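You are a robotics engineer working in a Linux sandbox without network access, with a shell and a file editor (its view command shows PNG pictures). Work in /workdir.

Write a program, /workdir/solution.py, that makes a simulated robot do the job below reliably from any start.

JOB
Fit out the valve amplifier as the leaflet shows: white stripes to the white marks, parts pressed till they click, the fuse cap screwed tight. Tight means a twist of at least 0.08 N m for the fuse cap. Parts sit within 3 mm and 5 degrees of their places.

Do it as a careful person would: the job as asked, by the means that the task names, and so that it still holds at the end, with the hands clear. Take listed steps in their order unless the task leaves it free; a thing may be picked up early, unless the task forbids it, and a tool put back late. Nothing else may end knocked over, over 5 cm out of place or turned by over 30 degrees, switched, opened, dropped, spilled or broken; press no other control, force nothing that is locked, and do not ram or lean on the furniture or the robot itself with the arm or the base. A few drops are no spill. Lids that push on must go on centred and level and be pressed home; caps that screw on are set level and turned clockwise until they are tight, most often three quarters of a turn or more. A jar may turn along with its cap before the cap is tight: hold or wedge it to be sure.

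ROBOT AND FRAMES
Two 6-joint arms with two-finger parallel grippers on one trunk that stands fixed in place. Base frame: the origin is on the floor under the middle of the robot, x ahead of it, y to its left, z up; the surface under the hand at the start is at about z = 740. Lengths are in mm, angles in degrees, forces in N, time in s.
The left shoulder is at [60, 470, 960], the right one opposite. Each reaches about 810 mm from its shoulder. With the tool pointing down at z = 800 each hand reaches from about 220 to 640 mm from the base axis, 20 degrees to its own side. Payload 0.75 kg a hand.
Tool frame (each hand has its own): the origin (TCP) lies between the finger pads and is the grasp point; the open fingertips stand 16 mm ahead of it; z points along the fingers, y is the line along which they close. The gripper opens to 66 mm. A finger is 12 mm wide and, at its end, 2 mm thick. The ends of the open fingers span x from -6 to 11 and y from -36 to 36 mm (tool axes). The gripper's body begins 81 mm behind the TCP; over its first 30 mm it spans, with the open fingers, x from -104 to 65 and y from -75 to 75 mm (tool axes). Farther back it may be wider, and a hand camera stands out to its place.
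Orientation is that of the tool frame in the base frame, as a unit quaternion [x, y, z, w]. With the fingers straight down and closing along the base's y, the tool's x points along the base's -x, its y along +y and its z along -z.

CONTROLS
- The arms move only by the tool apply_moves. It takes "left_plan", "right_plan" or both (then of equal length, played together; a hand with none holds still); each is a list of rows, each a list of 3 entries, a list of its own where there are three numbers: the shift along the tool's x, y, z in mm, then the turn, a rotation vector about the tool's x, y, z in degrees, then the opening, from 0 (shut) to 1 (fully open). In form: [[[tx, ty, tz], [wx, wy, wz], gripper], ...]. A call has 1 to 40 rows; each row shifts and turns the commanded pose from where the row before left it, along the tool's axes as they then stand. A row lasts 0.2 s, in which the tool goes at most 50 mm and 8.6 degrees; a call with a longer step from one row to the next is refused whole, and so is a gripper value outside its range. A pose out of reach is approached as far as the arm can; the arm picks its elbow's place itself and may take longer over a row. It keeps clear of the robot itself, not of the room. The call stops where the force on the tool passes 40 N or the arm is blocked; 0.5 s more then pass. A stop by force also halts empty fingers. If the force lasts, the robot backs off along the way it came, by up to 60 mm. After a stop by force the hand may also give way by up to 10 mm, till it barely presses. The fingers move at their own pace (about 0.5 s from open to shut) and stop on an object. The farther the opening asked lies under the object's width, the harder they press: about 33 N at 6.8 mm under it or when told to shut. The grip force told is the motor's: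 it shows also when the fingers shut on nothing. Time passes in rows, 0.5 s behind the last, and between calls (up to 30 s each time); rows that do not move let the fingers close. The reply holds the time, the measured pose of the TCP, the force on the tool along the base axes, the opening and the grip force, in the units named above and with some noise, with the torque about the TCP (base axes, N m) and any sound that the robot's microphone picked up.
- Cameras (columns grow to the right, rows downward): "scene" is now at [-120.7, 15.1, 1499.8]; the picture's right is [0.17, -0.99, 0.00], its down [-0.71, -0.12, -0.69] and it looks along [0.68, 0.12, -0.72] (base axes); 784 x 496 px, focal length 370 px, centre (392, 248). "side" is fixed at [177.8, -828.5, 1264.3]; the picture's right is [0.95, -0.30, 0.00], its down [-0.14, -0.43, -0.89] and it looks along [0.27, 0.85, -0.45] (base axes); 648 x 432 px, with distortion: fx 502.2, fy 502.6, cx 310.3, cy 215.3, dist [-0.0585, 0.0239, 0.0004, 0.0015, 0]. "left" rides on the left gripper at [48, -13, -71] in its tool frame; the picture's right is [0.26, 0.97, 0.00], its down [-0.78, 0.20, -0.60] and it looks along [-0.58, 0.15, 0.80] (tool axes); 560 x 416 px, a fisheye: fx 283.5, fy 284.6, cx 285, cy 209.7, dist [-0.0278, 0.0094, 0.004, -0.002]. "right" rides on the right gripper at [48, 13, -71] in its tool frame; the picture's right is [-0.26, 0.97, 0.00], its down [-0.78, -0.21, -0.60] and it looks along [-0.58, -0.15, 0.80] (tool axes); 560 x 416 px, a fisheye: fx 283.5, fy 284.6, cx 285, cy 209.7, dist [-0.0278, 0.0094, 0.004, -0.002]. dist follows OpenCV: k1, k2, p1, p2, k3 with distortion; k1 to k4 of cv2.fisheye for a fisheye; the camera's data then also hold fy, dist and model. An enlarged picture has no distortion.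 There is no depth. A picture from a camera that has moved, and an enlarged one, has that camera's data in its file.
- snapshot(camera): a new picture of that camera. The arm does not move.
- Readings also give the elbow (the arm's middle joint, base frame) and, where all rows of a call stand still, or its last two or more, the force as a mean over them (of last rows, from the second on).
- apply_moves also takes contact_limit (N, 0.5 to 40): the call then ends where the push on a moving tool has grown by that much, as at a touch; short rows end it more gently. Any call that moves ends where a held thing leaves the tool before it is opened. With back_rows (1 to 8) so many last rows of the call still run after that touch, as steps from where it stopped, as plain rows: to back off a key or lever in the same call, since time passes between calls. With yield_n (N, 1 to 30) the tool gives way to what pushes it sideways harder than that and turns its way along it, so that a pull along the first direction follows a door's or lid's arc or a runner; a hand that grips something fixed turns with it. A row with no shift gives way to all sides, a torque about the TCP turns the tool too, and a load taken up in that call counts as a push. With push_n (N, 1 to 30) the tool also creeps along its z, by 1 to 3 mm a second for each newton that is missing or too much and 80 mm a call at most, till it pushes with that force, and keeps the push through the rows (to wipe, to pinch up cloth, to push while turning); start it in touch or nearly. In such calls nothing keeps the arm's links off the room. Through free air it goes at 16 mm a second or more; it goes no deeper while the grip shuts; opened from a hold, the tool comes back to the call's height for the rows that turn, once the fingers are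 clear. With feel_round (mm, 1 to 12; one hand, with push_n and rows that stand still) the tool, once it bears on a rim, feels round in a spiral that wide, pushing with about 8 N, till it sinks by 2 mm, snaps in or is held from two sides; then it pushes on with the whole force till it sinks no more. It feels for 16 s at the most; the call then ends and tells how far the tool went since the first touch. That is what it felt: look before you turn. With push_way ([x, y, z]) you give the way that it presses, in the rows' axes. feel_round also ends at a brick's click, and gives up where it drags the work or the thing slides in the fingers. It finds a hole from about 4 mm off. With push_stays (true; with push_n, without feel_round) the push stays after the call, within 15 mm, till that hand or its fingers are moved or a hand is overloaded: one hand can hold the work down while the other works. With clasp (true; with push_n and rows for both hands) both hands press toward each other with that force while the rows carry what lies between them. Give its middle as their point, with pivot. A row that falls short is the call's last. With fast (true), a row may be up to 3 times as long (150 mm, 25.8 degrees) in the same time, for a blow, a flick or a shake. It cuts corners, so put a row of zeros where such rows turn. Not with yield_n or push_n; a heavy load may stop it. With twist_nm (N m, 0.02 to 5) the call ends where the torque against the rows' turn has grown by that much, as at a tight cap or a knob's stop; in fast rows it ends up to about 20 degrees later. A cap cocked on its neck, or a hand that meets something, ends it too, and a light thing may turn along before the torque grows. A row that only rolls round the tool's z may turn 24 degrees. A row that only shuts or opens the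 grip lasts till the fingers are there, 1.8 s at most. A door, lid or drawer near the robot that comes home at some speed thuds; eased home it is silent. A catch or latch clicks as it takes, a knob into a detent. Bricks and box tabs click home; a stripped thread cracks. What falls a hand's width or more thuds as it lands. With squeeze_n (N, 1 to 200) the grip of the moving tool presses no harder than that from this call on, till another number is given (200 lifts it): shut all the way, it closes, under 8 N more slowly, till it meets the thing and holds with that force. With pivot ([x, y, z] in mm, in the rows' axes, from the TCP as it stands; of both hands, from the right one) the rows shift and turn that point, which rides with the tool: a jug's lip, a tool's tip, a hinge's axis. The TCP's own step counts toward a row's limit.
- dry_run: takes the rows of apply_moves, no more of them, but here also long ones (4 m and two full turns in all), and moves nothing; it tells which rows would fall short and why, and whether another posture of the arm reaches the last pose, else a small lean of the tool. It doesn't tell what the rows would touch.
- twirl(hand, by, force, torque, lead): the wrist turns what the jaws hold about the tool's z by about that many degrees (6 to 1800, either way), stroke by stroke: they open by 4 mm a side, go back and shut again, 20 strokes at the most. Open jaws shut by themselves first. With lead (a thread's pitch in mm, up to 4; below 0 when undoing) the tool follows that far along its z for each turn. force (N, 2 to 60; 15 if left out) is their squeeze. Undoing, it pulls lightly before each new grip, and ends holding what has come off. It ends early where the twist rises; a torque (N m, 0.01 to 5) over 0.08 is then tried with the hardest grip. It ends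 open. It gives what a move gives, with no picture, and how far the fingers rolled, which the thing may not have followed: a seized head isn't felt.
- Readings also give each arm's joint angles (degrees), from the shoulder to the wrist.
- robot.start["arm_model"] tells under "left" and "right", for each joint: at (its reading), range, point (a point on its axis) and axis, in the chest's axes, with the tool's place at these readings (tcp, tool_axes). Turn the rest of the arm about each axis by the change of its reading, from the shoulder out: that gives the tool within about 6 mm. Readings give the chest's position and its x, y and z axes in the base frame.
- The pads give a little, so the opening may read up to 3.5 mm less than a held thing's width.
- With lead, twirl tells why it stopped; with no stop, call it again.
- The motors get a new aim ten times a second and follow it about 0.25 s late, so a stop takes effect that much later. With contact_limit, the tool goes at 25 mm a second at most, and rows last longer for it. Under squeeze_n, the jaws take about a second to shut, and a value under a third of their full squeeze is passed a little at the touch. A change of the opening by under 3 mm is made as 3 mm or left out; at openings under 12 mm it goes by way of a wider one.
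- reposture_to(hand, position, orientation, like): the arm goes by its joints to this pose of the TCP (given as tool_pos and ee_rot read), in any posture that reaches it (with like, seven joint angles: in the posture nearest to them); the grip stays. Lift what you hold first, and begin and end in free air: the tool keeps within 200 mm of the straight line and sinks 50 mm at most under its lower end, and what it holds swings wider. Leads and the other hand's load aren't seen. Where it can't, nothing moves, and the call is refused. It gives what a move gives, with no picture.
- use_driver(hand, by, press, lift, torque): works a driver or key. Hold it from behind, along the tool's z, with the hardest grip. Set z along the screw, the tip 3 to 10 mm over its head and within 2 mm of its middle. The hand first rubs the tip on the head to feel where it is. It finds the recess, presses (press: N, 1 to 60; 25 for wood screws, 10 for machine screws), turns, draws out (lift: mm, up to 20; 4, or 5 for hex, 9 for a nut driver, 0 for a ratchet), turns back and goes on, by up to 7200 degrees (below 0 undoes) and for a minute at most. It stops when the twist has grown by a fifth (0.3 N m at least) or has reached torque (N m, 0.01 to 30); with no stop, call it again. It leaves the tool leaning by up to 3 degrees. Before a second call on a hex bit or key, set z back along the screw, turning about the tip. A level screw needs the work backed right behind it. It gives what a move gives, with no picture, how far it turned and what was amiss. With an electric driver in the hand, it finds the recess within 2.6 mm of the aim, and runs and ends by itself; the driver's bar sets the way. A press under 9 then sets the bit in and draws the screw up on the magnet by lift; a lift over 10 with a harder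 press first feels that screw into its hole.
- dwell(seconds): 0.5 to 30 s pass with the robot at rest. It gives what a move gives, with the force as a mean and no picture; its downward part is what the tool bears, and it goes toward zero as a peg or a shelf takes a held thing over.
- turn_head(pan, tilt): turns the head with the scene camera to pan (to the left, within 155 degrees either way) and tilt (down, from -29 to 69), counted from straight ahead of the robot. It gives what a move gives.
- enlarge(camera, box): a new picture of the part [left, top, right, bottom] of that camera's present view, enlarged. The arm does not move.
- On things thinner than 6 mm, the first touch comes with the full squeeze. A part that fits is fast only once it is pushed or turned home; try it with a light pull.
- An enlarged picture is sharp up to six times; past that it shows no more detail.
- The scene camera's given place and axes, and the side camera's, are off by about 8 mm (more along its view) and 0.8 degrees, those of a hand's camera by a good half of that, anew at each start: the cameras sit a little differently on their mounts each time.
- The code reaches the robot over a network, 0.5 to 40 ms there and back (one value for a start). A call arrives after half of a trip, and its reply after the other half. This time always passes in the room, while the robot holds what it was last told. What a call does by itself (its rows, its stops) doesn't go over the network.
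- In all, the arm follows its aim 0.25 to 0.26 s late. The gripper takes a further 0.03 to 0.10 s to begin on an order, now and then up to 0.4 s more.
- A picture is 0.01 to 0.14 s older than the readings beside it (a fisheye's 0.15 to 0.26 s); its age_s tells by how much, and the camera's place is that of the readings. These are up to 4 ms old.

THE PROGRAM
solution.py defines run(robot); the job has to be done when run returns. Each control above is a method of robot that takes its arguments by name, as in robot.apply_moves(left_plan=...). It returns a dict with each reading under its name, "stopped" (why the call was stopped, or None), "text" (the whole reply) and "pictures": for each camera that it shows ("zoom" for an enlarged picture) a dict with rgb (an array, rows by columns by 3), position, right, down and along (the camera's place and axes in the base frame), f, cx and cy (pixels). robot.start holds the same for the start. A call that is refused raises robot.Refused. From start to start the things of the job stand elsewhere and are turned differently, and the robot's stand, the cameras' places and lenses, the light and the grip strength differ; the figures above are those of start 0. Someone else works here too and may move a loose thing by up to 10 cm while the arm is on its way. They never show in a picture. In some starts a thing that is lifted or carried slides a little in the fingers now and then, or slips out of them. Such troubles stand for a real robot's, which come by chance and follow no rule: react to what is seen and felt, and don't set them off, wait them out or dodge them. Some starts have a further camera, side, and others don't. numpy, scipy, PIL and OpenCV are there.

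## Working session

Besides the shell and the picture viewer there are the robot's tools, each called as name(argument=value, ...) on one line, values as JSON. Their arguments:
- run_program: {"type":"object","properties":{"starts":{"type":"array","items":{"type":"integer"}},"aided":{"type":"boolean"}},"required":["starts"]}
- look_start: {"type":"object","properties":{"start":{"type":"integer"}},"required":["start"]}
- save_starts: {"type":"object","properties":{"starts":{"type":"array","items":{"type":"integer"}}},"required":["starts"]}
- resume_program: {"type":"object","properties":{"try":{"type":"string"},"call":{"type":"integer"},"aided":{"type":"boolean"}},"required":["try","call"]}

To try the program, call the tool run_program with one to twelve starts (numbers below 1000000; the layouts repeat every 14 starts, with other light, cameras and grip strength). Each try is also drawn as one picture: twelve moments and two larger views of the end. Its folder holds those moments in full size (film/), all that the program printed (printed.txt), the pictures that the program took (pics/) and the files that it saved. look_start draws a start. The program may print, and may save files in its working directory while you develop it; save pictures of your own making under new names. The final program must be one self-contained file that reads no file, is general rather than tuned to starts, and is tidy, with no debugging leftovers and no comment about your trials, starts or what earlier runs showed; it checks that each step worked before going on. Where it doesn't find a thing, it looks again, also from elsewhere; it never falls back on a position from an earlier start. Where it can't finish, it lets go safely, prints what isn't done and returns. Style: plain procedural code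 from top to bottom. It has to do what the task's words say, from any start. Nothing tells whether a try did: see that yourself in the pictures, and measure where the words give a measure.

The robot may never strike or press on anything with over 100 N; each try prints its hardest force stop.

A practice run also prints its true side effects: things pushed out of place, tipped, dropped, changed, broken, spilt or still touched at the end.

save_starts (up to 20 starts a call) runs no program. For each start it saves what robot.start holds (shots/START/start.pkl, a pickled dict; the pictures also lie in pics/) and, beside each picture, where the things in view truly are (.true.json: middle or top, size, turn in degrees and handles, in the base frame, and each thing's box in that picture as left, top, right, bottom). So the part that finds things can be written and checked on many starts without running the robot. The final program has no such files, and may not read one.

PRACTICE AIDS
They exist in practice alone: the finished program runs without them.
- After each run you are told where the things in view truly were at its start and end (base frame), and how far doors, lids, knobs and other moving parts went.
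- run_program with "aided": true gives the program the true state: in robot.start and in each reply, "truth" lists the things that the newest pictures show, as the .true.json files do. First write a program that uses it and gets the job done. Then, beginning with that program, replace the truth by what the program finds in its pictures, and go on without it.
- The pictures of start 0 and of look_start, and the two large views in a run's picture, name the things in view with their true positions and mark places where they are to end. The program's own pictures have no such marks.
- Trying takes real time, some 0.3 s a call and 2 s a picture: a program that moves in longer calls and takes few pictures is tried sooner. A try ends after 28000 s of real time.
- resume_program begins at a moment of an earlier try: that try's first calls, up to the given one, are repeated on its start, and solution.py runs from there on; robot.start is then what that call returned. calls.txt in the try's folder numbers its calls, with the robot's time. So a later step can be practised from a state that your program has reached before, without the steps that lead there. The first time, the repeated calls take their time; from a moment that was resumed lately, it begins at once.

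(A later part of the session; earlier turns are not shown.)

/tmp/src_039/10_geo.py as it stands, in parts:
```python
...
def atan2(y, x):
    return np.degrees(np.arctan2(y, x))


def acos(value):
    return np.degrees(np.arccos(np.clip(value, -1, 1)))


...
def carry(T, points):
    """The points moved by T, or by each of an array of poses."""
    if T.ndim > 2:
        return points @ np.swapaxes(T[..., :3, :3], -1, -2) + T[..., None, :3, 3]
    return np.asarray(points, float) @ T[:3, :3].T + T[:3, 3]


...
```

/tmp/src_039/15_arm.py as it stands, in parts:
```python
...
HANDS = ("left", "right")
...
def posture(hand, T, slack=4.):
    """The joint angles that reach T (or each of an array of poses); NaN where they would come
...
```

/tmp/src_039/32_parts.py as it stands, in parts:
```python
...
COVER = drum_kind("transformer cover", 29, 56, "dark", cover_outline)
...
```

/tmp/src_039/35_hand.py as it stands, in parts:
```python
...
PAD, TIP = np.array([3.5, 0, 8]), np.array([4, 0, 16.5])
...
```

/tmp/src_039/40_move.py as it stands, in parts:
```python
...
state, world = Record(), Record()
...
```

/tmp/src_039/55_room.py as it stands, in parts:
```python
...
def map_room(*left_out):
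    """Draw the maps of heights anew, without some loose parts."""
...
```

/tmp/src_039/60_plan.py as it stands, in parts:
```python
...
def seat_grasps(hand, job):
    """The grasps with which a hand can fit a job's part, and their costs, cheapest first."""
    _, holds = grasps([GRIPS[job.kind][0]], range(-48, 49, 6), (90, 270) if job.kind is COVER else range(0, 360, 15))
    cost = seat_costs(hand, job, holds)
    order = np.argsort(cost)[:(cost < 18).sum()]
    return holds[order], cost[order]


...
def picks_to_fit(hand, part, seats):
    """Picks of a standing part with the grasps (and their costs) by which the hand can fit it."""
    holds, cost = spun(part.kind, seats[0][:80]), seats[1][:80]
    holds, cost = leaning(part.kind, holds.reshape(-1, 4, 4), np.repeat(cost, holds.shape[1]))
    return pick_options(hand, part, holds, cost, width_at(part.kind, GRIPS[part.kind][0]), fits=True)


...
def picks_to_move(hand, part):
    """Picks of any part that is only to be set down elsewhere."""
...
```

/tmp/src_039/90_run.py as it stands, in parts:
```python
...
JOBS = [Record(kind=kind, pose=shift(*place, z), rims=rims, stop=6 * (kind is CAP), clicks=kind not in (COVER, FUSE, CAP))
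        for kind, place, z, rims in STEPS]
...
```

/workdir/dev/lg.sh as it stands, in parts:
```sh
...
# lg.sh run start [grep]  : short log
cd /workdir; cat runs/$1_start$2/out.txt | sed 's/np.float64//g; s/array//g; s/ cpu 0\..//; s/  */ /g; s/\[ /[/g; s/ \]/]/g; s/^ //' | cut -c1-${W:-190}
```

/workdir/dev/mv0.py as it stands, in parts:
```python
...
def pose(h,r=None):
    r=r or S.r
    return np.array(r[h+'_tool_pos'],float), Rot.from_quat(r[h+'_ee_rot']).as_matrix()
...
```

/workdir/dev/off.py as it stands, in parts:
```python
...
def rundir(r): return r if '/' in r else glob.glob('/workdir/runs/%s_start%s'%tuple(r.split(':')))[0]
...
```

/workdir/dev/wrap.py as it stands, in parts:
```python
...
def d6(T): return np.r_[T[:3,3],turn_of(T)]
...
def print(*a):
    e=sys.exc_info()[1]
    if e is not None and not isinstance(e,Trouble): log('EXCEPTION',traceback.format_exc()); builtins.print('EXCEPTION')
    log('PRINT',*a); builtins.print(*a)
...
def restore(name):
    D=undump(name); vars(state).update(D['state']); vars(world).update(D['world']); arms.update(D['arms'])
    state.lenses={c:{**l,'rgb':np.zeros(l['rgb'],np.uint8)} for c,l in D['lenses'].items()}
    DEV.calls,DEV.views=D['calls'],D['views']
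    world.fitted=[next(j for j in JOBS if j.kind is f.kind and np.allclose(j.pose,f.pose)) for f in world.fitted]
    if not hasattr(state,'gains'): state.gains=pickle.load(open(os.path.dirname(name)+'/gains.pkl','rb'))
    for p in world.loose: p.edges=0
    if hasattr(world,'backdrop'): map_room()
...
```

```bash
cd /workdir; W=250 sh dev/lg.sh 039 203 | sed -n '/JOB 0/,$p' | head -12; cat runs/039_start203/calls.txt | sed -n '90,100p' | cut -c1-400; cat src/30_models.py src/32_parts.py src/35_hand.py
```

```text
167.4 #89 ======== JOB 0 transformer cover
167.4 #89 CHECKPOINT job 0
167.4 #89 make_room [] 
190.3 #91 look_closely v32 transformer cover standing 96/96s moved [-1. -1. -2.] 0
202.9 #97 close_on ['right', (58.0)] (False, 49.4)
205.2 #99 TROUBLE the grasp on the transformer cover missed in ['persist', 'fit_part', 'fit_part', 'take', 'pick_up']
205.2 #99 PRINT Trouble: the grasp on the transformer cover missed.
210.9 #103 fit v33 scene check_chassis score 0.91 sup 593 moved [-0. 0. -0. 0. -0. -0.]
210.9 #103 check_chassis [] ((0.1), ([395.8, 30.6, 788. , -0. , -0. , -177.9]))
210.9 #109 survey 15s 15 of 15 transfo/s48(641,-219) capacit/l93(624,-395) capacit/l79(681,-339) fuse ca/s86(546,-358) black k/s80(464,-307) brown-b/l52(737,465) large v/l54(619,512) large v/l53(544,301) screen/l72(477,338) screen/l58(315,195) small 
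210.9 #109 ======== JOB 0 transformer cover
210.9 #109 CHECKPOINT job 0
90 190.3 s apply_moves
91 190.3 s enlarge
92 192.2 s apply_moves
93 193.9 s apply_moves
94 195.0 s apply_moves
95 196.2 s apply_moves
96 197.3 s apply_moves
97 202.9 s apply_moves
98 203.8 s apply_moves
99 205.2 s apply_moves
100 206.2 s apply_moves

# ---------------------------------------------------------------------------------------------
# The chassis. Its frame: the middle of the red deck, x to the right and y to the back as the
# leaflet shows it, z up.
# ---------------------------------------------------------------------------------------------
TABLE, MAT, LYING, DECK = 740., 748., 760., 788.
TABLE_GREY = 100.       # the table's brightness in a balanced picture
LARGE_PINS = np.array([(0, -6.5), (8, 0), (-8, 0), (0, 9.5)])
SMALL_PINS = 0.7 * LARGE_PINS
SOCKETS = [(-105, -18, 14, 12.7, SMALL_PINS), (105, -18, 14, 12.7, SMALL_PINS), (-40, -12, 17, 17, LARGE_PINS),
           (40, -12, 17, 17, LARGE_PINS), (-30, 60, 17, 17, LARGE_PINS)]     # x, y, radius, height, holes
CLAMPS = [(25, 62), (73, 62)]
SHAFTS = [(-75, -70), (0, -70), (75, -70)]
FUSE_HOLDER = (118, 62)
TRANSFORMER = (-105, 52)
LETTERS = [(-46.9, [-87.35, -5.6, 0.15, 4.5, 7.05, 12.45, 15.1, 58.2, 62.55, 69.75, 76.25, 83.5, 89.5],
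            [(-87, -84), (-72, -70), (-66, -64), (-12, -9), (15, 19), (56, 66), (70, 79), (89, 94)],
            [(-87, -84), (-72, -70), (-66, -64), (-12, -9), (-6, -2), (15, 19), (70, 79), (83, 94)]),
           (41.7, [106.75, 112.5, 116.85, 125.8], [(106, 111), (125, 130)], [(113, 116), (125, 130)])]
CHASSIS_SOLIDS = ([block((-140, 140), (-98, 98), (-48, 0)), block((-130, -80), (22, 82), (0, 40)),
                   block((-123, -87), (30, 74), (40, 51)), drum(9, 0, 20, FUSE_HOLDER)]
                  + [block((s * 140, s * 152), (-100, 100), (-48, 4)) for s in (-1, 1)]
                  + [drum(r, 0, h, (x, y)) for x, y, r, h, _ in SOCKETS]
                  + [drum(3.2, 0, 16, c) for c in SHAFTS] + [drum(19, 0, 12, c) for c in CLAMPS])


def deck_edges():
    rows = []
    for x, y, radius, height, holes in SOCKETS:
        rows.append(round_edge((x, y, height), radius, -1))
        rows += [round_edge((x + a, y + b, height), 1.6 + radius / 20, 1, weight=0.6) for a, b in holes[:3]]
    marks = [(x, y - 22, 1.3) for x, y, *_ in SOCKETS] + [(x, y - 22, 0.85) for x, y in SHAFTS]
    for x, y, half in marks:
        for s in (-1, 1):
            rows.append(line_edge((x + s * half, y - 3, 0), (x + s * half, y + 3, 0), -s * X, 1.5, 1.5))
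            rows.append(line_edge((x - 0.4, y + s * 3.6, 0), (x + 0.4, y + s * 3.6, 0), -s * Y, 1.5, 0.4))
    for y, stems, tops, bottoms in LETTERS:
        rows += [line_edge((x + s * 0.72, y - 1.5, 0), (x + s * 0.72, y + 2.5, 0), -s * X, 0.5, 2)
                 for x in stems for s in (-1, 1)]
        rows += [line_edge((a, y + s * 3.35, 0), (b, y + s * 3.35, 0), -s * Y, 1, 2)
                 for s, spans in ((1, tops), (-1, bottoms)) for a, b in spans]
    rows += [round_edge((x, y, 12), radius, weight=0.6) for x, y in CLAMPS for radius in (16.1, 18.9)]
    rows += [round_edge((x, y, 16), 2.2, weight=0.5) for x, y in SHAFTS]
    for s in (-1, 1):
        rows.append(line_edge((-138, s * 97.8, -0.2), (138, s * 97.8, -0.2), weight=0.5, step=5))
        rows.append(line_edge((s * 139.9, -95, 0), (s * 139.9, 95, 0), -s * X, 0.4, 5))
        rows.append(line_edge((-105 + s * 25.1, 24, 0), (-105 + s * 25.1, 80, 0), s * X, 0.7))
        rows.append(line_edge((-128, 52 + s * 30.1, 0), (-82, 52 + s * 30.1, 0), s * Y, 0.7))
    return np.vstack(rows)


DECK_EDGES = deck_edges()


def chassis_outline(eye):
    rows = [DECK_EDGES, round_edge((*FUSE_HOLDER, 20), 8.9, weight=0.6, step=2),
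            round_edge((*FUSE_HOLDER, 0), 9.05, 1, step=2), flank_edges(eye, FUSE_HOLDER, (9, 1), (9, 19), 1, step=2)]
    rows += [flank_edges(eye, (x, y), (r, 3), (r, h), -1, 0.6) for x, y, r, h, _ in SOCKETS[2:]]
    rows = np.vstack(rows)
    return rows[~hidden(rows[:, :3], eye, CHASSIS_SOLIDS[:-2])]



# ---------------------------------------------------------------------------------------------
# The parts. A part's frame: the middle of its foot, z up its axis, its white stripe towards -y.
# ---------------------------------------------------------------------------------------------
def end_edge(eye, radius, z, upward, outside, rim=1., crease=0., step=2.5):
    """The edge of a drum's upper (1) or lower (-1) end: where it is the outline, and where a crease."""
    rows = round_edge((0, 0, z), radius, step=step)
    near = (rows[:, :2] * (eye - rows[:, :3])[:, :2]).sum(1) > 0
    face_seen = (eye[2] - z) * upward > 0
    outline = near != face_seen
    rows[outline, 6:9] = outside * (Z * upward + (unit(rows[outline, :3] * [1, 1, 0]) if face_seen else 0))
    rows[:, 9] = np.where(outline, rim, crease * face_seen)
    return rows[rows[:, 9] > 0]


def drum_edges(eye, radius, z0, z1, outside=0, weight=1., creases=(0, 0), bevel=0.):
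    return [flank_edges(eye, (0, 0), (radius, z0 + 1), (radius, z1 - 1), outside, weight, 2.5),
            end_edge(eye, radius - bevel, z0, -1, outside, weight, creases[0]),
            end_edge(eye, radius - bevel, z1, 1, outside, weight, creases[1])]


def band_edges(eye, radius, z0, z1, step=2.5):
    rows = np.vstack([round_edge((0, 0, z), radius, 0, upward, 1.5, step) for z, upward in ((z0, 1), (z1, -1))])
    return rows[(unit(rows[:, :2]) * unit(eye - rows[:, :3])[:, :2]).sum(1) > 0.25]


def valve_outline(kind, eye):
    (radius, _), (_, neck), *glass = kind.profile
    rows = drum_edges(eye, radius, 0, neck, int(kind.colour == "dark"), 1.5, bevel=0.4)
    rows += [flank_edges(eye, (0, 0), a, b, 0, 0.8, 2.5) for a, b in zip(glass, glass[1:])]
    rows.append(end_edge(eye, *glass[-1], 1, 0, 0.5))
    rows += [round_edge((0, 0, z), kind.mica[0], weight=0.3, step=2.5) for z in kind.mica[1:]]
    return rows


def capacitor_outline(kind, eye):
    return drum_edges(eye, kind.radius, 0, kind.height, bevel=0.8) + [band_edges(eye, kind.radius, 8, 11)]


def screen_outline(kind, eye):
    return drum_edges(eye, kind.radius, 0, kind.height, creases=(1, 1))


def knob_outline(kind, eye):
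    dark = int(kind.colour == "dark")
    foot, rim = kind.radius - np.array((0, 0.2) if kind is CAP else (0.3, 1))
    rows = [flank_edges(eye, (0, 0), (foot, 1), (kind.radius, kind.height - 1.5), dark, 1, 2.5),
            end_edge(eye, foot, 0, -1, dark, 1, 0.7), end_edge(eye, rim, kind.height, 1, dark, 1, 0.7)]
    if eye[2] < 0:
        rows.append(round_edge((0, 0, 0), 9.6 if kind is CAP else 3.6, 1, step=1.5))
    if eye[2] > kind.height and kind is not CAP:
        z = kind.height + 0.4
        rows += [line_edge((1.1 * s, -1.8, z), (1.1 * s, -rim, z), -s * X, 1.5, 1) for s in (-1, 1)]
        rows += [line_edge((-0.7, -r, z), (0.7, -r, z), s * Y, 1.5, 0.5) for r, s in ((1.8, -1), (rim, 1))]
    return rows


def fuse_outline(kind, eye):
    """Its caps mirror what is round them, and so show less well than its white body."""
    return [flank_edges(eye, (0, 0), (3, 6.5), (3, 25.5), -1, 1, 1.5), band_edges(eye, 3, 6, 26, 1),
            *[flank_edges(eye, (0, 0), (3, z), (3, z + 5), 0, 0.5, 1.5) for z in (0.5, 26.5)],
            end_edge(eye, 2.8, 32, 1, 0, 0.5, 0.5, 1), end_edge(eye, 2.8, 0, -1, 0, 0.5, 0.5, 1)]


def cover_outline(kind, eye):
    half, middle, rows = np.array([29, 35, kind.height / 2]), Z * kind.height / 2, []
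    for axis, a, b in ((0, 1, 2), (1, 2, 0), (2, 0, 1)):
        for sa, sb in itertools.product((-1, 1), repeat=2):
            u, v, w = np.eye(3)[a] * sa, np.eye(3)[b] * sb, np.eye(3)[axis]
            corner = middle + half * (u + v)
            faces = [n for n in (u, v) if (eye - corner) @ n > 0]
            if faces:
                outward = faces[0] * (half @ np.abs(faces[0])) - half * (u + v)
                rows.append(line_edge(corner - w * (half - 2), corner + w * (half - 2),
                                      -outward * (len(faces) == 1), 1 if len(faces) == 1 else 0.4))
    return rows


def part_kind(name, profile, colour, edges, paint, pins=0, mica=None):
    """profile: the radius at rising heights; paint: rows of colour, height from, height to, half width."""
    radius, height = max(r for r, _ in profile), profile[-1][1]
    kind = Record(name=name, profile=profile, colour=colour, paint=paint, pins=pins, mica=mica,
                  radius=radius, height=height)
    kind.outline = lambda eye: np.vstack(edges(kind, eye))
    kind.solids = [hull(np.vstack([ring_points(r, z, 12) for r, z in profile]))]
    kind.solids += [drum(0.72 * profile[0][0], -pins, 0)] if pins else []
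    return kind


def drum_kind(name, radius, height, colour, edges, more_paint=()):
    return part_kind(name, [(radius, 0), (radius, height)], colour, edges,
                     [(colour, 3, height - 3, 0.7 * radius), *more_paint])


LARGE = part_kind("large valve", [(15, 0), (15, 22), (13.4, 23), (21, 62), (19.7, 72.5), (13.3, 84), (12.6, 93),
                                  (8, 98.5), (4, 100)], "dark", valve_outline,
                  [("dark", 3, 19, 10), ("glass", 38, 72, 4)], 14, (11, 33.3, 78.3))
BROWN = part_kind("brown-based valve", [(15, 0), (15, 22), (14.4, 23), (14.4, 69), (11.6, 76), (6, 79.5)], "rust",
                  valve_outline, [("rust", 3, 19, 10), ("glass", 37, 61, 4)], 14, (11, 34, 62.8))
SMALL = part_kind("small valve", [(10.4, 0), (10.4, 16), (10.2, 17), (10.2, 47.5), (8.7, 53), (4, 56)], "dark",
                  valve_outline, [("dark", 2, 14, 7), ("glass", 29, 42, 3)], 10, (7.8, 27.5, 44))
CAPACITOR = drum_kind("capacitor", 15, 60, "blue", capacitor_outline)
SCREEN = drum_kind("screen", 18, 76, "grey", screen_outline, [("shaded", 12, 64, 9)])
GREY_KNOB = drum_kind("grey knob", 12.5, 18, "grey", knob_outline)
BLACK_KNOB = drum_kind("black knob", 17, 18, "dark", knob_outline)
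CAP = drum_kind("fuse cap", 13, 25, "yellow", knob_outline)
FUSE = part_kind("fuse", [(3, 0), (3, 32)], "grey", fuse_outline, [("grey", 13, 23, 1)])
COVER = drum_kind("transformer cover", 29, 56, "dark", cover_outline)
COVER.solids = [block((-29, 29), (-35, 35), (0, 56))]
for _kind in (LARGE, BROWN, SMALL, CAPACITOR, SCREEN, GREY_KNOB, BLACK_KNOB, CAP, FUSE, COVER):
    _kind.points = np.vstack([skin(solid, 12) for solid in _kind.solids])
LONG, KNOBS = [LARGE, BROWN, SMALL, SCREEN, CAPACITOR], [BLACK_KNOB, GREY_KNOB]
STANCES = {COVER: (["standing"], []), FUSE: ([], ["lying", "standing"]), **dict.fromkeys(LONG, (["lying", "standing"], [])),
           **dict.fromkeys(KNOBS + [CAP], (["standing"], ["inverted", "lying"]))}       # the usual ones, the odd ones
SEARCH_ORDER = [COVER, CAPACITOR, CAP, BLACK_KNOB, BROWN, LARGE, SCREEN, SMALL, GREY_KNOB, FUSE]

STANDS = [(90.5, y, 18.2, 12.6, 16) for y in (-80, 0, 80)] + [(-4.2, y, 13.2, 8.7, 12) for y in (-70, 70)]
FUSE_STAND = [(-4.2, 85, 8.2, 4.4, 10)]     # x, y, outer and inner radius, height
RIM = 4
TRAY_SOLIDS = [block((-160, 160), (-140, 140), (-8, 0))] + [
    solid for s in (-1, 1) for solid in (block((s * 154, s * 160), (-140, 140), (0, RIM)),
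                                         block((-160, 160), (s * 134, s * 140), (0, RIM)))]


def stand_edges(x, y, outer, inner, height, step=3.):
    return np.vstack([round_edge((x, y, height), radius, outside, 0, 2, step) for radius, outside in ((outer, -1), (inner, 1))])


def tray_edges(stands):
    """In the frame of the middle of a tray's mat, with x along its longer sides."""
    rows = [stand_edges(*stand) for stand in stands]
    for s, (inset, brighter) in itertools.product((-1, 1), ((0, -1), (6, 1))):
        x, y = s * (160 - inset), s * (140 - inset)
        rows += [line_edge((x, -130, RIM), (x, 130, RIM), s * brighter * X, step=8),
                 line_edge((-150, y, RIM), (150, y, RIM), s * brighter * Y, step=8)]
    return np.vstack(rows)


# ---------------------------------------------------------------------------------------------
# The hand, in the tool frame
# ---------------------------------------------------------------------------------------------
MOUNT = {"left": turned([-31.14, -23.95, 72.41], [48, -12.7, -71]),
         "right": turned([-25.69, -33.34, 100.74], [48, 12.7, -71])}
FINGER = np.array([(16.5, -1, 9, 0, 1.5), (0, -6.8, 12.5, 1.5, 7), (-26, -16, 18, 4, 17.5),
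                   (-42, -22, 25, 4, 26), (-72, -26, 26, 3, 26)])           # z, x from, x to, y from, y to
PAD, TIP = np.array([3.5, 0, 8]), np.array([4, 0, 16.5])
PALM = {hand: [block((-24, 24), (-75, 75), (-96, -72)), block((-28, 25), (-21, 21), (-135, -96)),
               block((-108, -28), (-23, 23), (-138, -96)), drum(35, -200, -135),
               block((40, 66), (SIDE[hand] * 13 - 13, SIDE[hand] * 13 + 13), (-90, -64))] for hand in HANDS}
FINGER_SOLIDS = {s: [hull([(x, s * y, row[0]) for row in rows for x in row[1:3] for y in row[3:]])
                     for rows in (FINGER[:3], FINGER[2:])] for s in (-1, 1)}


def finger_solids(width):
    return [solid for s, solids in FINGER_SOLIDS.items() for solid in placed(shift(y=s * width / 2), solids)]


def finger_edges(width):
    """The fingers' outlines as the hand's own camera sees them."""
    rows = []
    for s in (-1, 1):
        edges = [((9.45, 1.5, 14), (14.6, 11, -10), (0, 1, 1), 1)]
        if width > 18:
            edges += [((-1.9, 0.16, 14), (-15.85, 3.9, -26), (-1, -0.3, 0), 1),
                      ((-1, 0.25, 16.1), (7, -0.45, 17.2), (0, -1, 1), 2)]
        for a, b, bright, weight in edges:
            a, b = (np.array([a, b]) + [0, width / 2, 0]) * [1, s, 1]
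            rows.append(line_edge(a, b, np.multiply(bright, [1, s, 1]), weight, 1.5))
    return np.vstack(rows)
```

```bash
cd /workdir; python dev/sv.py raw 039:203:32,40,48 w=600; cp view/a.png view/b.png; ls runs/039_start203/pics | head -5; ls runs/039_start203/pics | wc -l; ls runs/039_start203/film
```

```text
000_left.json
000_left.png
000_right.json
000_right.png
000_scene.json
238
00_0s.png
01_19s.png
02_35s.png
03_65s.png
04_99s.png
05_136s.png
06_160s.png
07_233s.png
08_295s.png
09_392s.png
10_482s.png
11_579s.png
```

View /workdir/view/b.png

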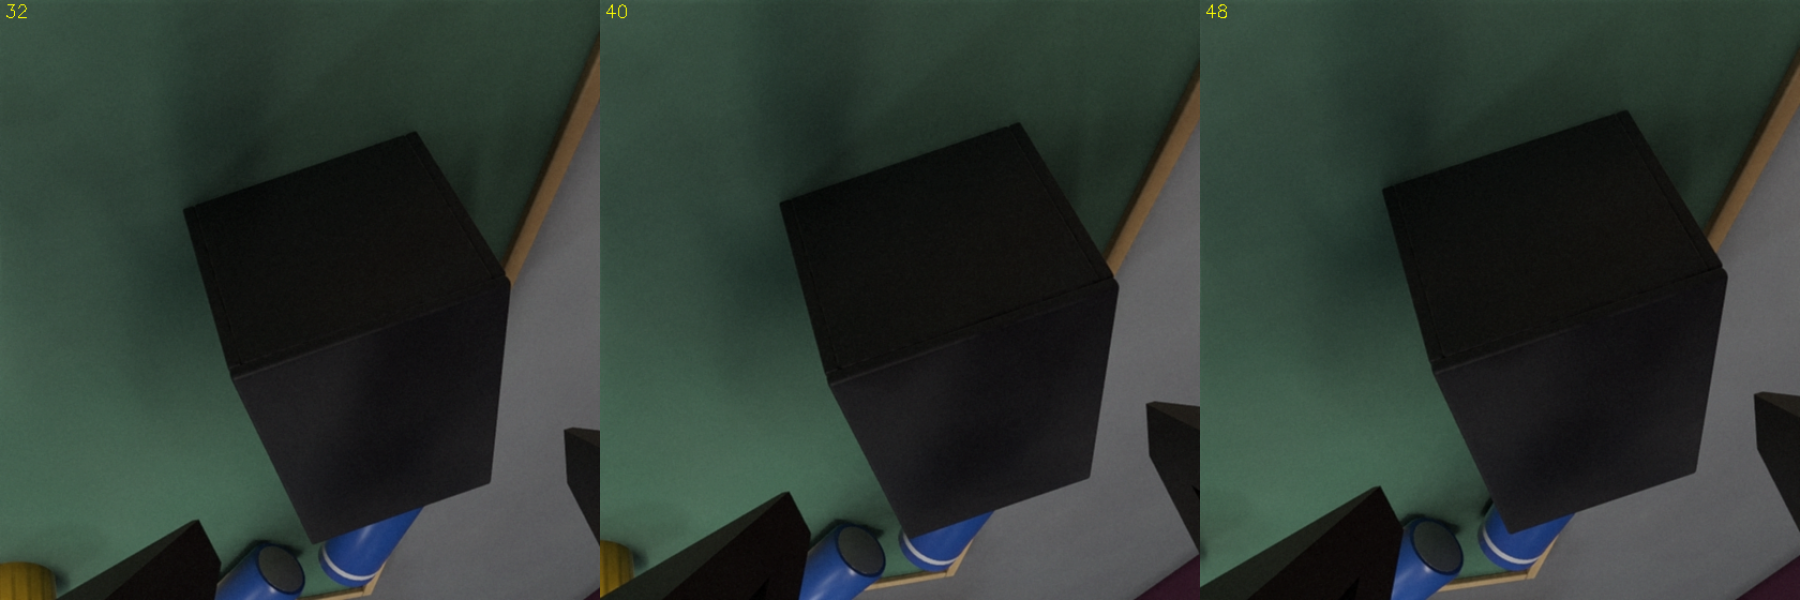

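```bash
cd /workdir; for d in runs/03[1-9]_start* runs/02[4-9]_start*; do [ -f $d/out.txt ] || continue; s=${d##*start}; grep -h "close_on.*58.0\|pick_up.*transformer" $d/out.txt | sed 's/np.float64//g; s/array//g; s/ cpu.*//; s/  */ /g' | cut -c1-200 | sed "s/^/$(basename $d) L$((s%14)) /"; done | sed "s/pick_up \[\] ('transformer cover',//; s/close_on//" | sort -k2,2 -s | cut -c1-190 | head -120
```

```text
035_start140 L0  195.2 #91  ['right', (58.0)] (True, 57.4)
035_start140 L0  197.2 #92  'right', 'z40 t-0 turn-0', 'cost 0.3', True, ([ 602.5, -339. , 745.8]), 'q', ([ 14. , 51.5, 53.4, -0.3, 75.6, -68.2]))
036_start154 L0  166.0 #90  ['right', (58.0)] (True, 57.2)
036_start154 L0  167.9 #91  'right', 'z40 t-0 turn-0', 'cost 0.3', True, ([ 602. , -339. , 746.8]), 'q', ([ 14.1, 51.9, 53.5, -0.3, 76. , -68.8]))
036_start154 L0  202.8 #109  ['right', (58.0)] (True, 57.2)
036_start154 L0  204.8 #110  'right', 'z40 t-0 turn-0', 'cost 0.3', True, ([ 547.2, -319.9, 746.9]), 'q', ([16.5, 40.8, 74.4, 0.4, 65.6, 71.5]))
024_start28 L0  175.3 #90  ['right', (58.0)] (True, 56.2)
024_start28 L0  209.8 #109  ['right', (58.0)] (True, 57.4)
024_start28 L0  211.5 #110  'right', 'z40 t-6 turn-0', 'cost 0.5', True, ([ 633.7, -338.2, 745.8]), 'q', ([ 11.1, 58.6, 40.2, 6. , 79.7, -73.9]))
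031_start43 L1  178.8 #98  ['right', (58.0)] (True, 57.2)
031_start43 L1  180.7 #99  'right', 'z40 t-18 turn-0', 'cost 12.1', False, ([ 549.4, -363.1, 746.9]), 'q', ([14.2, 29.9, 96.8, -8.3, 36.7, 21.8]))
031_start43 L1  205.4 #110  ['left', (58.0)] (True, 57.2)
031_start43 L1  207.2 #111  'left', 'z40 t-30 turn180', 'cost 4.4', True, ([490. , -38.3, 740.1]), 'q', ([ 43.4, 65. , 34.4, 24.5, 62. , -55. ]))
035_start141 L1  208.4 #100  ['right', (58.0)] (True, 57.3)
035_start141 L1  210.1 #101  'right', 'z40 t-18 turn-0', 'cost 12.1', False, ([ 548.6, -363.3, 746.6]), 'q', ([14.2, 29.6, 96. , -6.7, 37.3, 20.3]))
035_start141 L1  235.4 #113  ['left', (58.0)] (True, 57.3)
035_start141 L1  237.3 #114  'left', 'z40 t-30 turn180', 'cost 4.7', True, ([490.7, -40.8, 738.7]), 'q', ([ 43.8, 65.4, 32.7, 23.9, 62.6, -54.6]))
036_start155 L1  186.0 #96  ['right', (58.0)] (True, 57.3)
036_start155 L1  187.9 #97  'right', 'z40 t-18 turn-0', 'cost 12.2', False, ([ 548.6, -363.5, 747.1]), 'q', ([14.2, 29.7, 96.6, -8.2, 36.9, 21.9]))
036_start155 L1  219.8 #115  ['right', (58.0)] (True, 57.3)
036_start155 L1  221.5 #116  'right', 'z40 t-18 turn-0', 'cost 12.2', False, ([ 534.3, -381.8, 746.9]), 'q', ([ 10.5, 26.6, 102.3, 0.1, 33.4, 0.2]))
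036_start155 L1  246.3 #129  ['left', (58.0)] (True, 57.3)
036_start155 L1  248.0 #130  'left', 'z40 t-24 turn180', 'cost 3.0', True, ([491.5, -12.9, 738.4]), 'q', ([ 43.1, 62.8, 36.2, 18.5, 65.8, -52.5]))
036_start164 L10  162.0 #87  ['right', (58.0)] (True, 57.2)
036_start164 L10  163.7 #88  'right', 'z40 t-18 turn-0', 'cost 1.3', True, ([ 598. , -305.5, 745.8]), 'q', ([19.5, 40.3, 77.1, -9. , 46.3, 27.5]))
036_start164 L10  199.9 #109  ['right', (58.0)] (True, 57.2)
036_start164 L10  201.9 #110  'right', 'z40 t-18 turn-0', 'cost 1.3', True, ([ 590.1, -316.8, 745.7]), 'q', ([ 20.5, 40.8, 76.5, -16.4, 52. , 55.1]))
039_start206 L10  184.3 #106  ['right', (58.0)] (True, 57.2)
039_start206 L10  186.2 #107  'right', 'z40 t-18 turn-0', 'cost 1.3', True, ([ 598. , -304.9, 745.8]), 'q', ([19.3, 40.7, 76.8, -9. , 46.7, 27.2]))
024_start38 L10  162.9 #80  ['right', (58.0)] (True, 57.2)
024_start38 L10  165.1 #81  'right', 'z40 t-12 turn-0', 'cost 0.8', True, ([ 598. , -305.1, 745.4]), 'q', ([18.3, 43.6, 69.5, -5. , 55.6, 23.3]))
031_start53 L11  194.8 #107  ['right', (58.0)] (True, 57.3)
031_start53 L11  196.7 #108  'right', 'z40 t-24 turn180', 'cost 12.0', False, ([ 547.5, -351.9, 747.6]), 'q', ([ 5.2, 45.4, 68.9, 22.3, 77.5, -121.2]))
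031_start53 L11  221.4 #120  ['left', (58.0)] (True, 57.3)
031_start53 L11  223.3 #121  'left', 'z40 t-18 turn-0', 'cost 2.0', True, ([490.5, 3. , 740. ]), 'q', ([ 43.4, 63. , 34.6, 13.8, 71. , -50.7]))
035_start151 L11  230.8 #108  ['right', (58.0)] (True, 57.2)
035_start151 L11  232.7 #109  'right', 'z40 t-24 turn180', 'cost 12.0', False, ([ 547.9, -352.1, 747.9]), 'q', ([ 5.1, 45.3, 68.8, 22.2, 77.4, -121.1]))
035_start151 L11  255.3 #120  ['left', (58.0)] (True, 57.2)
035_start151 L11  257.0 #121  'left', 'z40 t-30 turn-0', 'cost 3.6', True, ([ 289.8, -172.3, 740.1]), 'q', ([ 67.1, 62.8, 38.8, 13.9, 52.1, -28.4]))
039_start207 L11  209.6 #108  ['right', (58.0)] (True, 57.2)
039_start207 L11  211.5 #109  'right', 'z40 t-24 turn180', 'cost 12.0', False, ([ 548.1, -351.7, 747.7]), 'q', ([ 5.2, 45.3, 68.9, 22.1, 77.3, -121.3]))
039_start207 L11  236.7 #123  ['left', (58.0)] (True, 57.2)
039_start207 L11  238.6 #124  'left', 'z40 t-30 turn-0', 'cost 3.5', True, ([ 292. , -170.2, 739.7]), 'q', ([ 66.8, 63.2, 37.4, 14.1, 53.1, -29. ]))
031_start54 L12  155.1 #83  ['right', (58.0)] (True, 57.2)
031_start54 L12  156.8 #84  'right', 'z40 t-24 turn-0', 'cost 12.1', False, ([ 579.7, -357. , 747.4]), 'q', ([13.7, 31.9, 94.4, -8.1, 30.7, 16.1]))
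031_start54 L12  182.3 #95  ['left', (58.0)] (True, 57.2)
031_start54 L12  184.0 #96  'left', 'z40 t-24 turn180', 'cost 3.2', True, ([488.4, -20. , 738.8]), 'q', ([ 43.8, 63.4, 34.2, 18.2, 66. , -50.9]))
036_start166 L12  154.1 #82  ['right', (58.0)] (True, 57.4)
036_start166 L12  155.8 #83  'right', 'z40 t-24 turn-0', 'cost 12.1', False, ([ 579.7, -355.9, 747.4]), 'q', ([13.8, 32. , 94. , -8.2, 30.8, 16.2]))
036_start166 L12  188.7 #101  ['right', (58.0)] (True, 57.4)
036_start166 L12  190.4 #102  'right', 'z40 t-24 turn-0', 'cost 12.0', False, ([ 580. , -338.2, 747.6]), 'q', ([ 10.4, 33.7, 91.1, 18.3, 35.3, -39.8]))
036_start166 L12  213.4 #113  ['left', (58.0)] (True, 57.4)
036_start166 L12  215.2 #114  'left', 'z40 t-24 turn180', 'cost 3.3', True, ([489.6, -19.8, 739.4]), 'q', ([ 43.6, 63.7, 33.1, 18.6, 66.9, -51.4]))
039_start208 L12  164.6 #84  ['right', (58.0)] (True, 57.3)
039_start208 L12  166.4 #85  'right', 'z40 t-24 turn-0', 'cost 12.1', False, ([ 579.7, -356.3, 747.8]), 'q', ([13.7, 32. , 94.1, -7.9, 30.7, 16. ]))
039_start208 L12  192.5 #97  ['left', (58.0)] (True, 57.3)
039_start208 L12  194.4 #98  'left', 'z40 t-36 turn180', 'cost 5.0', True, ([ 289.5, -196.7, 737.4]), 'q', ([ 73.3, 64. , 38.2, -11.2, 43.6, 18.8]))
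035_start153 L13  186.9 #84  ['right', (58.0)] (True, 57.2)
035_start153 L13  188.8 #85  'right', 'z40 t-24 turn-0', 'cost 2.5', True, ([ 558.8, -380.1, 746.4]), 'q', ([ 11.5, 28.4, 101.4, -7.8, 27.4, 15.1]))
039_start209 L13  168.9 #85  ['right', (58.0)] (True, 57.3)
039_start209 L13  170.8 #86  'right', 'z40 t-24 turn-0', 'cost 3.3', True, ([ 558.5, -380. , 746.4]), 'q', ([ 11.4, 28.4, 100.9, -7.1, 27.7, 14.3]))
034_start142 L2  174.5 #81  ['right', (58.0)] (True, 57.3)
034_start142 L2  176.4 #82  'right', 'z40 t-18 turn-0', 'cost 1.4', True, ([ 610.4, -325.7, 747.5]), 'q', ([15.4, 40.7, 76.2, -3.2, 45.7, 10. ]))
036_start156 L2  162.2 #86  ['right', (58.0)] (True, 57.2)
036_start156 L2  163.9 #87  'right', 'z40 t-24 turn-0', 'cost 2.5', True, ([ 672.4, -344. , 747.7]), 'q', ([12.3, 48.7, 62.3, -3.4, 45.5, 8. ]))
036_start156 L2  197.8 #105  ['right', (58.0)] (True, 57.2)
036_start156 L2  199.5 #106  'right', 'z40 t-24 turn-0', 'cost 2.5', True, ([ 637.4, -354.6, 747.6]), 'q', ([12.9, 41.4, 76.6, -7.8, 39. , 17.5]))
024_start30 L2  158.8 #81  ['right', (58.0)] (True, 57.2)
024_start30 L2  160.6 #82  'right', 'z40 t-18 turn-0', 'cost 1.4', True, ([ 609.7, -325.7, 747. ]), 'q', ([15.5, 40.7, 76.2, -3.3, 45.5, 10.5]))
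035_start143 L3  189.7 #84  ['right', (58.0)] (True, 57.4)
035_start143 L3  191.5 #85  'right', 'z40 t-18 turn-0', 'cost 12.2', False, ([ 567.1, -345.8, 747.6]), 'q', ([15.4, 32.9, 90.8, -7. , 39.4, 18.8]))
035_start143 L3  218.5 #96  ['left', (58.0)] (True, 57.4)
035_start143 L3  220.5 #97  'left', 'z40 t-30 turn-0', 'cost 3.5', True, ([ 290.2, -170.6, 740.5]), 'q', ([ 67. , 62.2, 39.4, 14.1, 51.8, -29.2]))
036_start157 L3  165.6 #86  ['right', (58.0)] (True, 57.3)
036_start157 L3  167.6 #87  'right', 'z40 t-24 turn-0', 'cost 12.2', False, ([ 567.3, -346.2, 747.8]), 'q', ([ 16. , 30.6, 96.6, -12.1, 30.1, 23.5]))
036_start157 L3  202.1 #105  ['right', (58.0)] (True, 57.3)
036_start157 L3  203.8 #106  'right', 'z40 t-18 turn-0', 'cost 12.1', False, ([ 542.1, -346.5, 747.6]), 'q', ([16.2, 29. , 97.7, -8.2, 36.4, 21.1]))
036_start157 L3  229.6 #117  ['left', (58.0)] (True, 57.3)
036_start157 L3  231.5 #118  'left', 'z40 t-30 turn-0', 'cost 3.5', True, ([ 292. , -171.1, 740.1]), 'q', ([ 66.9, 62.5, 38.6, 14. , 52.1, -28.6]))
037_start157 L3  265.4 #143  ['right', (58.0)] (True, 57.3)
037_start157 L3  267.2 #144  'right', 'z40 t-18 turn-0', 'cost 0.2', False, ([ 566.7, -346. , 748.2]), 'q', ([15.4, 32.7, 91.2, -6.9, 38.9, 18.3]))
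024_start31 L3  168.7 #90  ['right', (58.0)] (True, 57.3)
024_start31 L3  170.7 #91  'right', 'z40 t-24 turn-0', 'cost 12.1', False, ([ 566.9, -345.8, 748.1]), 'q', ([ 16. , 30.8, 95.8, -11.2, 31.1, 23. ]))
024_start31 L3  195.8 #104  ['left', (58.0)] (True, 57.3)
024_start31 L3  197.6 #105  'left', 'z40 t-30 turn180', 'cost 3.3', True, ([492.1, -22. , 740.4]), 'q', ([ 42.1, 61.5, 40.5, 25.7, 60.1, -57.9]))
031_start46 L4  206.9 #112  ['right', (58.0)] (False, 0.0)
031_start46 L4  243.3 #132  ['right', (58.0)] (True, 57.4)
031_start46 L4  245.2 #133  'right', 'z40 t-18 turn-0', 'cost 1.3', True, ([ 560.2, -251.6, 746. ]), 'q', ([ 28.4, 39.8, 78.7, -16.9, 51. , 56.6]))
035_start144 L4  242.9 #112  ['right', (58.0)] (True, 57.2)
035_start144 L4  244.6 #113  'right', 'z40 t-18 turn-0', 'cost 1.3', True, ([ 546.4, -356.1, 746.1]), 'q', ([ 17.4, 31.4, 93.9, -16.6, 41.9, 49.5]))
036_start158 L4  218.4 #121  ['right', (58.0)] (True, 57.4)
036_start158 L4  220.1 #122  'right', 'z40 t-24 turn-0', 'cost 2.3', True, ([ 546.5, -356.6, 746. ]), 'q', ([ 19.1, 29.4, 99.2, -26.3, 35.8, 58.9]))
036_start158 L4  252.3 #140  ['right', (58.0)] (True, 57.4)
036_start158 L4  254.0 #141  'right', 'z40 t-24 turn-0', 'cost 2.3', True, ([ 498.1, -348.2, 745.9]), 'q', ([ 23.9, 25.1, 107.3, -32.6, 38.3, 78.7]))
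039_start200 L4  227.3 #118  ['right', (58.0)] (True, 57.3)
039_start200 L4  229.2 #119  'right', 'z40 t-24 turn-0', 'cost 2.4', True, ([ 547.3, -356.1, 746. ]), 'q', ([ 19.1, 29.8, 98.6, -26.3, 36.1, 58.9]))
031_start47 L5  150.8 #80  ['right', (58.0)] (True, 57.3)
031_start47 L5  152.7 #81  'right', 'z40 t-42 turn-0', 'cost 8.2', True, ([ 555.3, -334. , 748.3]), 'q', ([ 20.8, 27. , 112.3, -85.5, 13.9, 101.3]))
035_start145 L5  183.3 #79  ['right', (58.0)] (True, 57.5)
035_start145 L5  185.0 #80  'right', 'z40 t-48 turn-0', 'cost 9.6', True, ([ 554.8, -333.9, 747.3]), 'q', ([ 21.8, 27.5, 116.4, -119.8, 19. , 136.4]))
036_start159 L5  153.8 #81  ['right', (58.0)] (True, 57.3)
036_start159 L5  155.7 #82  'right', 'z40 t-18 turn-0', 'cost 12.2', False, ([ 553.6, -333.9, 746.1]), 'q', ([17.4, 31.5, 93.6, -8.8, 38.3, 23.5]))
036_start159 L5  192.3 #103  ['right', (58.0)] (True, 57.3)
036_start159 L5  194.0 #104  'right', 'z40 t-24 turn-0', 'cost 12.0', False, ([ 553.4, -319.2, 746.4]), 'q', ([ 22.4, 31.7, 95. , -24.6, 36.2, 54.9]))
036_start159 L5  219.5 #115  ['left', (58.0)] (True, 57.3)
036_start159 L5  221.4 #116  'left', 'z40 t-36 turn180', 'cost 4.6', True, ([ 289.8, -179.4, 740. ]), 'q', ([ 72.6, 58. , 50.5, -11.9, 37.5, 19.1]))
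039_start201 L5  225.9 #119  ['right', (58.0)] (True, 57.3)
039_start201 L5  227.6 #120  'right', 'z40 t-24 turn-0', 'cost 3.4', True, ([ 553.3, -334. , 746.2]), 'q', ([ 18.1, 28.7, 98.9, -13.4, 29.9, 29.1]))
034_start146 L6  203.2 #98  ['right', (58.0)] (True, 57.3)
034_start146 L6  205.1 #99  'right', 'z40 t-24 turn-0', 'cost 12.0', False, ([ 577.2, -291.8, 747.6]), 'q', ([ 27.2, 43.3, 72.5, -26.6, 60. , 86.7]))
034_start146 L6  232.1 #113  ['left', (58.0)] (True, 57.3)
034_start146 L6  233.8 #114  'left', 'z40 t-30 turn-0', 'cost 3.3', True, ([ 289.2, -172.9, 740.7]), 'q', ([72.2, 61.1, 41. , -8. , 49.1, 15.8]))
036_start160 L6  179.9 #95  ['right', (58.0)] (True, 57.3)
036_start160 L6  181.6 #96  'right', 'z40 t-24 turn-0', 'cost 12.0', False, ([ 577.7, -292.7, 747.4]), 'q', ([ 27.1, 43.1, 72.9, -27. , 59.8, 86.8]))
036_start160 L6  221.2 #120  ['right', (58.0)] (True, 57.3)
036_start160 L6  222.9 #121  'right', 'z40 t-24 turn-0', 'cost 12.0', False, ([ 618.7, -337.4, 747.5]), 'q', ([ 20.6, 45.9, 67.8, -25.5, 57.4, 74.9]))
036_start160 L6  245.3 #132  ['left', (58.0)] (True, 57.3)
036_start160 L6  247.1 #133  'left', 'z40 t-30 turn-0', 'cost 3.2', True, ([ 289.2, -171.5, 741.3]), 'q', ([72.1, 60.7, 42.3, -8.4, 48.5, 16.8]))
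039_start202 L6  192.4 #101  ['right', (58.0)] (True, 57.4)
039_start202 L6  194.3 #102  'right', 'z40 t-24 turn-0', 'cost 12.0', False, ([ 578.1, -292.6, 747.2]), 'q', ([ 27.1, 43.5, 72.3, -26.7, 60.2, 86.2]))
```

View /workdir/runs/039_start203/film/08_295s.png

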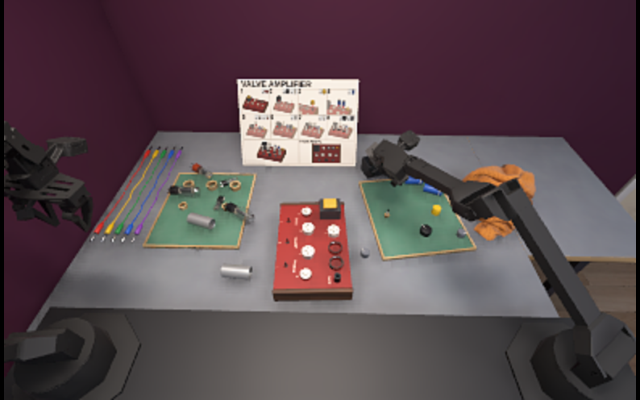

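```bash
cd /workdir; for d in runs/0[2-3][0-9]_start*; do [ -f $d/out.txt ] || continue; s=${d##*start}; [ $((s%14)) -ge 7 -a $((s%14)) -le 9 ] || continue; grep -h "close_on.*58.0\|pick_up.*transformer" $d/out.txt | sed 's/np.float64//g; s/array//g; s/ cpu.*//; s/  */ /g' | cut -c1-200 | sed "s/^/$(basename $d) L$((s%14)) /"; done | sed "s/pick_up \[\] ('transformer cover',//; s/close_on//" | sort -k2,2 -s | cut -c1-170
cat > /tmp/c1.py <<'EOF'
exec(open('/workdir/dev/off.py').read())
for run,ck in (('039:203','ck0089.pkl'),):
    restore(rundir(run)+'/'+ck)
    job=JOBS[0]
    seats={h:seat_grasps(h,job) for h in HANDS}
    print({h:(len(seats[h][1]),seats[h][1][:3]) for h in HANDS})
    part=[p for p in world.loose if p.kind is COVER][0]
    print(d6(part.pose))
    map_room(part)
    for h in HANDS:
        for o in picks_to_fit(h,part,seats[h])+picks_to_move(h,part):
            T=part.pose@o.hold
            print(h,o.fits,round(o.cost,1),o.opening,'tilt',atan2(o.hold[2,0],-o.hold[2,2]).round(),'lean',(90-acos(o.hold[2,1])).round(),posture(h,T),carry(o.hold,PAD))
EOF
export OMP_NUM_THREADS=1 OPENBLAS_NUM_THREADS=1; python /tmp/c1.py; ls runs/039_start203/pics | sed -n '60,90p' | tr '\n' ' '
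```

```text
031_start49 L7  181.7 #98  ['right', (58.0)] (False, 19.2)
031_start49 L7  220.2 #119  ['right', (58.0)] (True, 58.4)
031_start49 L7  258.8 #137  ['right', (58.0)] (True, 58.8)
031_start49 L7  260.8 #138  'right', 'z40 t-24 turn175', 'cost 7.5', True, ([ 660.8, -194.2, 742.4]), 'q', ([ 19. , 65.5, 30.1, 20.8, 67.2, -77.9]))
036_start161 L7  184.8 #101  ['right', (58.0)] (False, 28.8)
036_start161 L7  218.6 #119  ['right', (58.0)] (True, 59.5)
036_start161 L7  220.5 #120  'right', 'z40 t-31 turn174', 'cost 8.3', True, ([ 656.4, -202.1, 743.8]), 'q', ([ 16.2, 63.5, 36.4, 29.9, 65.6, -87.4]))
036_start161 L7  253.7 #139  ['right', (58.0)] (True, 58.6)
036_start161 L7  255.4 #140  'right', 'z40 t-30 turn177', 'cost 6.2', True, ([ 650.3, -209.2, 743.9]), 'q', ([ 15.8, 62.9, 37.1, 29.3, 67.4, -81.3]))
039_start203 L7  202.9 #97  ['right', (58.0)] (False, 49.4)
039_start203 L7  245.8 #117  ['right', (58.0)] (False, 46.8)
039_start203 L7  292.4 #137  ['right', (58.0)] (False, 44.6)
020_start8 L8  179.8 #94  ['right', (58.0)] (True, 57.3)
020_start8 L8  181.7 #95  'right', 'z40 t-30 turn180', 'cost 12.2', False, ([ 632.5, -259.7, 747.6]), 'q', ([ 10.8, 59.5, 42.4, 30.5, 73.8, -86.5]))
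020_start8 L8  204.8 #107  ['left', (58.0)] (True, 57.3)
020_start8 L8  206.7 #108  'left', 'z40 t-30 turn-0', 'cost 3.7', True, ([515.8, -4.7, 739.4]), 'q', ([ 39.3, 63.2, 37.1, 26. , 62.6, -59.3]))
031_start50 L8  182.0 #99  ['right', (58.0)] (True, 57.4)
031_start50 L8  183.9 #100  'right', 'z40 t-30 turn180', 'cost 12.2', False, ([ 633.6, -261.2, 747.2]), 'q', ([ 10.8, 60.3, 41.9, 30.5, 74.6, -86.5]))
031_start50 L8  210.4 #113  ['left', (58.0)] (True, 57.4)
031_start50 L8  212.2 #114  'left', 'z40 t-12 turn-0', 'cost 1.3', True, ([488.3, 30.1, 738.8]), 'q', ([ 43. , 60.5, 38.6, 9.3, 73.2, -49.5]))
035_start148 L8  206.8 #94  ['right', (58.0)] (True, 57.5)
035_start148 L8  208.6 #95  'right', 'z40 t-24 turn180', 'cost 12.1', False, ([ 632.2, -261.2, 747.8]), 'q', ([ 12.3, 59.9, 40.6, 25. , 75.4, -82.9]))
035_start148 L8  234.6 #109  ['left', (58.0)] (True, 57.5)
035_start148 L8  236.6 #110  'left', 'z40 t-30 turn-0', 'cost 3.7', True, ([515.7, -5. , 739.3]), 'q', ([ 39.4, 63.7, 36.8, 26.1, 62.9, -59.7]))
039_start204 L8  196.8 #103  ['right', (58.0)] (True, 57.4)
039_start204 L8  198.6 #104  'right', 'z40 t-24 turn180', 'cost 12.2', False, ([ 633. , -260.2, 747.6]), 'q', ([ 12.3, 60. , 40.9, 25.1, 75.3, -82.9]))
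039_start204 L8  222.6 #117  ['left', (58.0)] (True, 57.4)
039_start204 L8  224.5 #118  'left', 'z40 t-30 turn-0', 'cost 3.7', True, ([491.1, -28.4, 739.5]), 'q', ([ 42.8, 61.7, 40.9, 25. , 59.2, -56.8]))
020_start9 L9  154.0 #78  ['right', (58.0)] (True, 57.3)
020_start9 L9  155.9 #79  'right', 'z40 t-18 turn-0', 'cost 1.4', True, ([ 537.7, -332.6, 746.9]), 'q', ([ 11.1, 31.4, 93.6, 18.9, 43.9, -58. ]))
024_start37 L9  158.2 #81  ['right', (58.0)] (True, 57.4)
024_start37 L9  160.1 #82  'right', 'z40 t-18 turn-0', 'cost 1.4', True, ([ 538.5, -332.3, 747.2]), 'q', ([ 11.2, 31.5, 93.3, 18.6, 44.3, -57.8]))
035_start149 L9  185.5 #81  ['right', (58.0)] (True, 57.3)
035_start149 L9  187.4 #82  'right', 'z40 t-18 turn-0', 'cost 1.5', True, ([ 537.1, -332.3, 747.4]), 'q', ([ 10.8, 31.2, 93.7, 18.6, 44.3, -57.6]))
035_start149 L9  229.1 #102  ['right', (58.0)] (True, 57.3)
035_start149 L9  231.0 #103  'right', 'z40 t-18 turn-0', 'cost 1.5', True, ([ 552.4, -313.3, 747.1]), 'q', ([ 12.9, 34.5, 88.2, 17.5, 46.4, -56.4]))
039_start205 L9  409.9 #223  ['right', (58.0)] (True, 57.3)
039_start205 L9  411.6 #224  'right', 'z40 t-24 turn-0', 'cost 2.2', True, ([ 537.7, -334.9, 747.1]), 'q', ([ 8.4, 29.7, 98.8, 30.9, 38.7, -70.6]))
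{'left': (8, array([5. , 5.8, 7.4])), 'right': (10, array([3.6, 4.3, 5.7]))}
[ 639.1 -215.7  746.5    0.1   -0.3   29.9]
left True inf 66.0 tilt -36.0 lean 0.0 [nan nan nan nan nan nan] [ 0.  0. 40.]
left True inf 65.0 tilt -36.0 lean 0.0 [nan nan nan nan nan nan] [ 0.  0. 40.]
left False inf 66.0 tilt -48.0 lean 0.0 [nan nan nan nan nan nan] [ 0.  0. 40.]
left False inf 65.0 tilt -48.0 lean 0.0 [nan nan nan nan nan nan] [ 0.  0. 40.]
right True 8.3 66.0 tilt -31.0 lean 10.0 [ 32.9  63.5  41.3 -33.   66.6 100.9] [ 0. -0. 40.]
right True 9.0 65.0 tilt -31.0 lean 10.0 [ 32.9  63.5  41.3 -33.   66.6 100.9] [ 0. -0. 40.]
right False 4.6 66.0 tilt -24.0 lean 11.0 [ 31.   62.4  41.7 -26.2  65.4  97.4] [ 0.  0. 40.]
right False 5.3 65.0 tilt -24.0 lean 11.0 [ 31.   62.4  41.7 -26.2  65.4  97.4] [ 0.  0. 40.]
103_zoom.png 104_zoom.json 104_zoom.png 105_zoom.json 105_zoom.png 107_zoom.json 107_zoom.png 108_zoom.json 108_zoom.png 109_zoom.json 109_zoom.png 110_zoom.json 110_zoom.png 113_zoom.json 113_zoom.png 126_zoom.json 126_zoom.png 127_zoom.json 127_zoom.png 128_zoom.json 128_zoom.png 129_zoom.json 129_zoom.png 130_zoom.json 130_zoom.png 131_zoom.json 131_zoom.png 132_zoom.json 132_zoom.png 135_zoom.json 135_zoom.png 
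```

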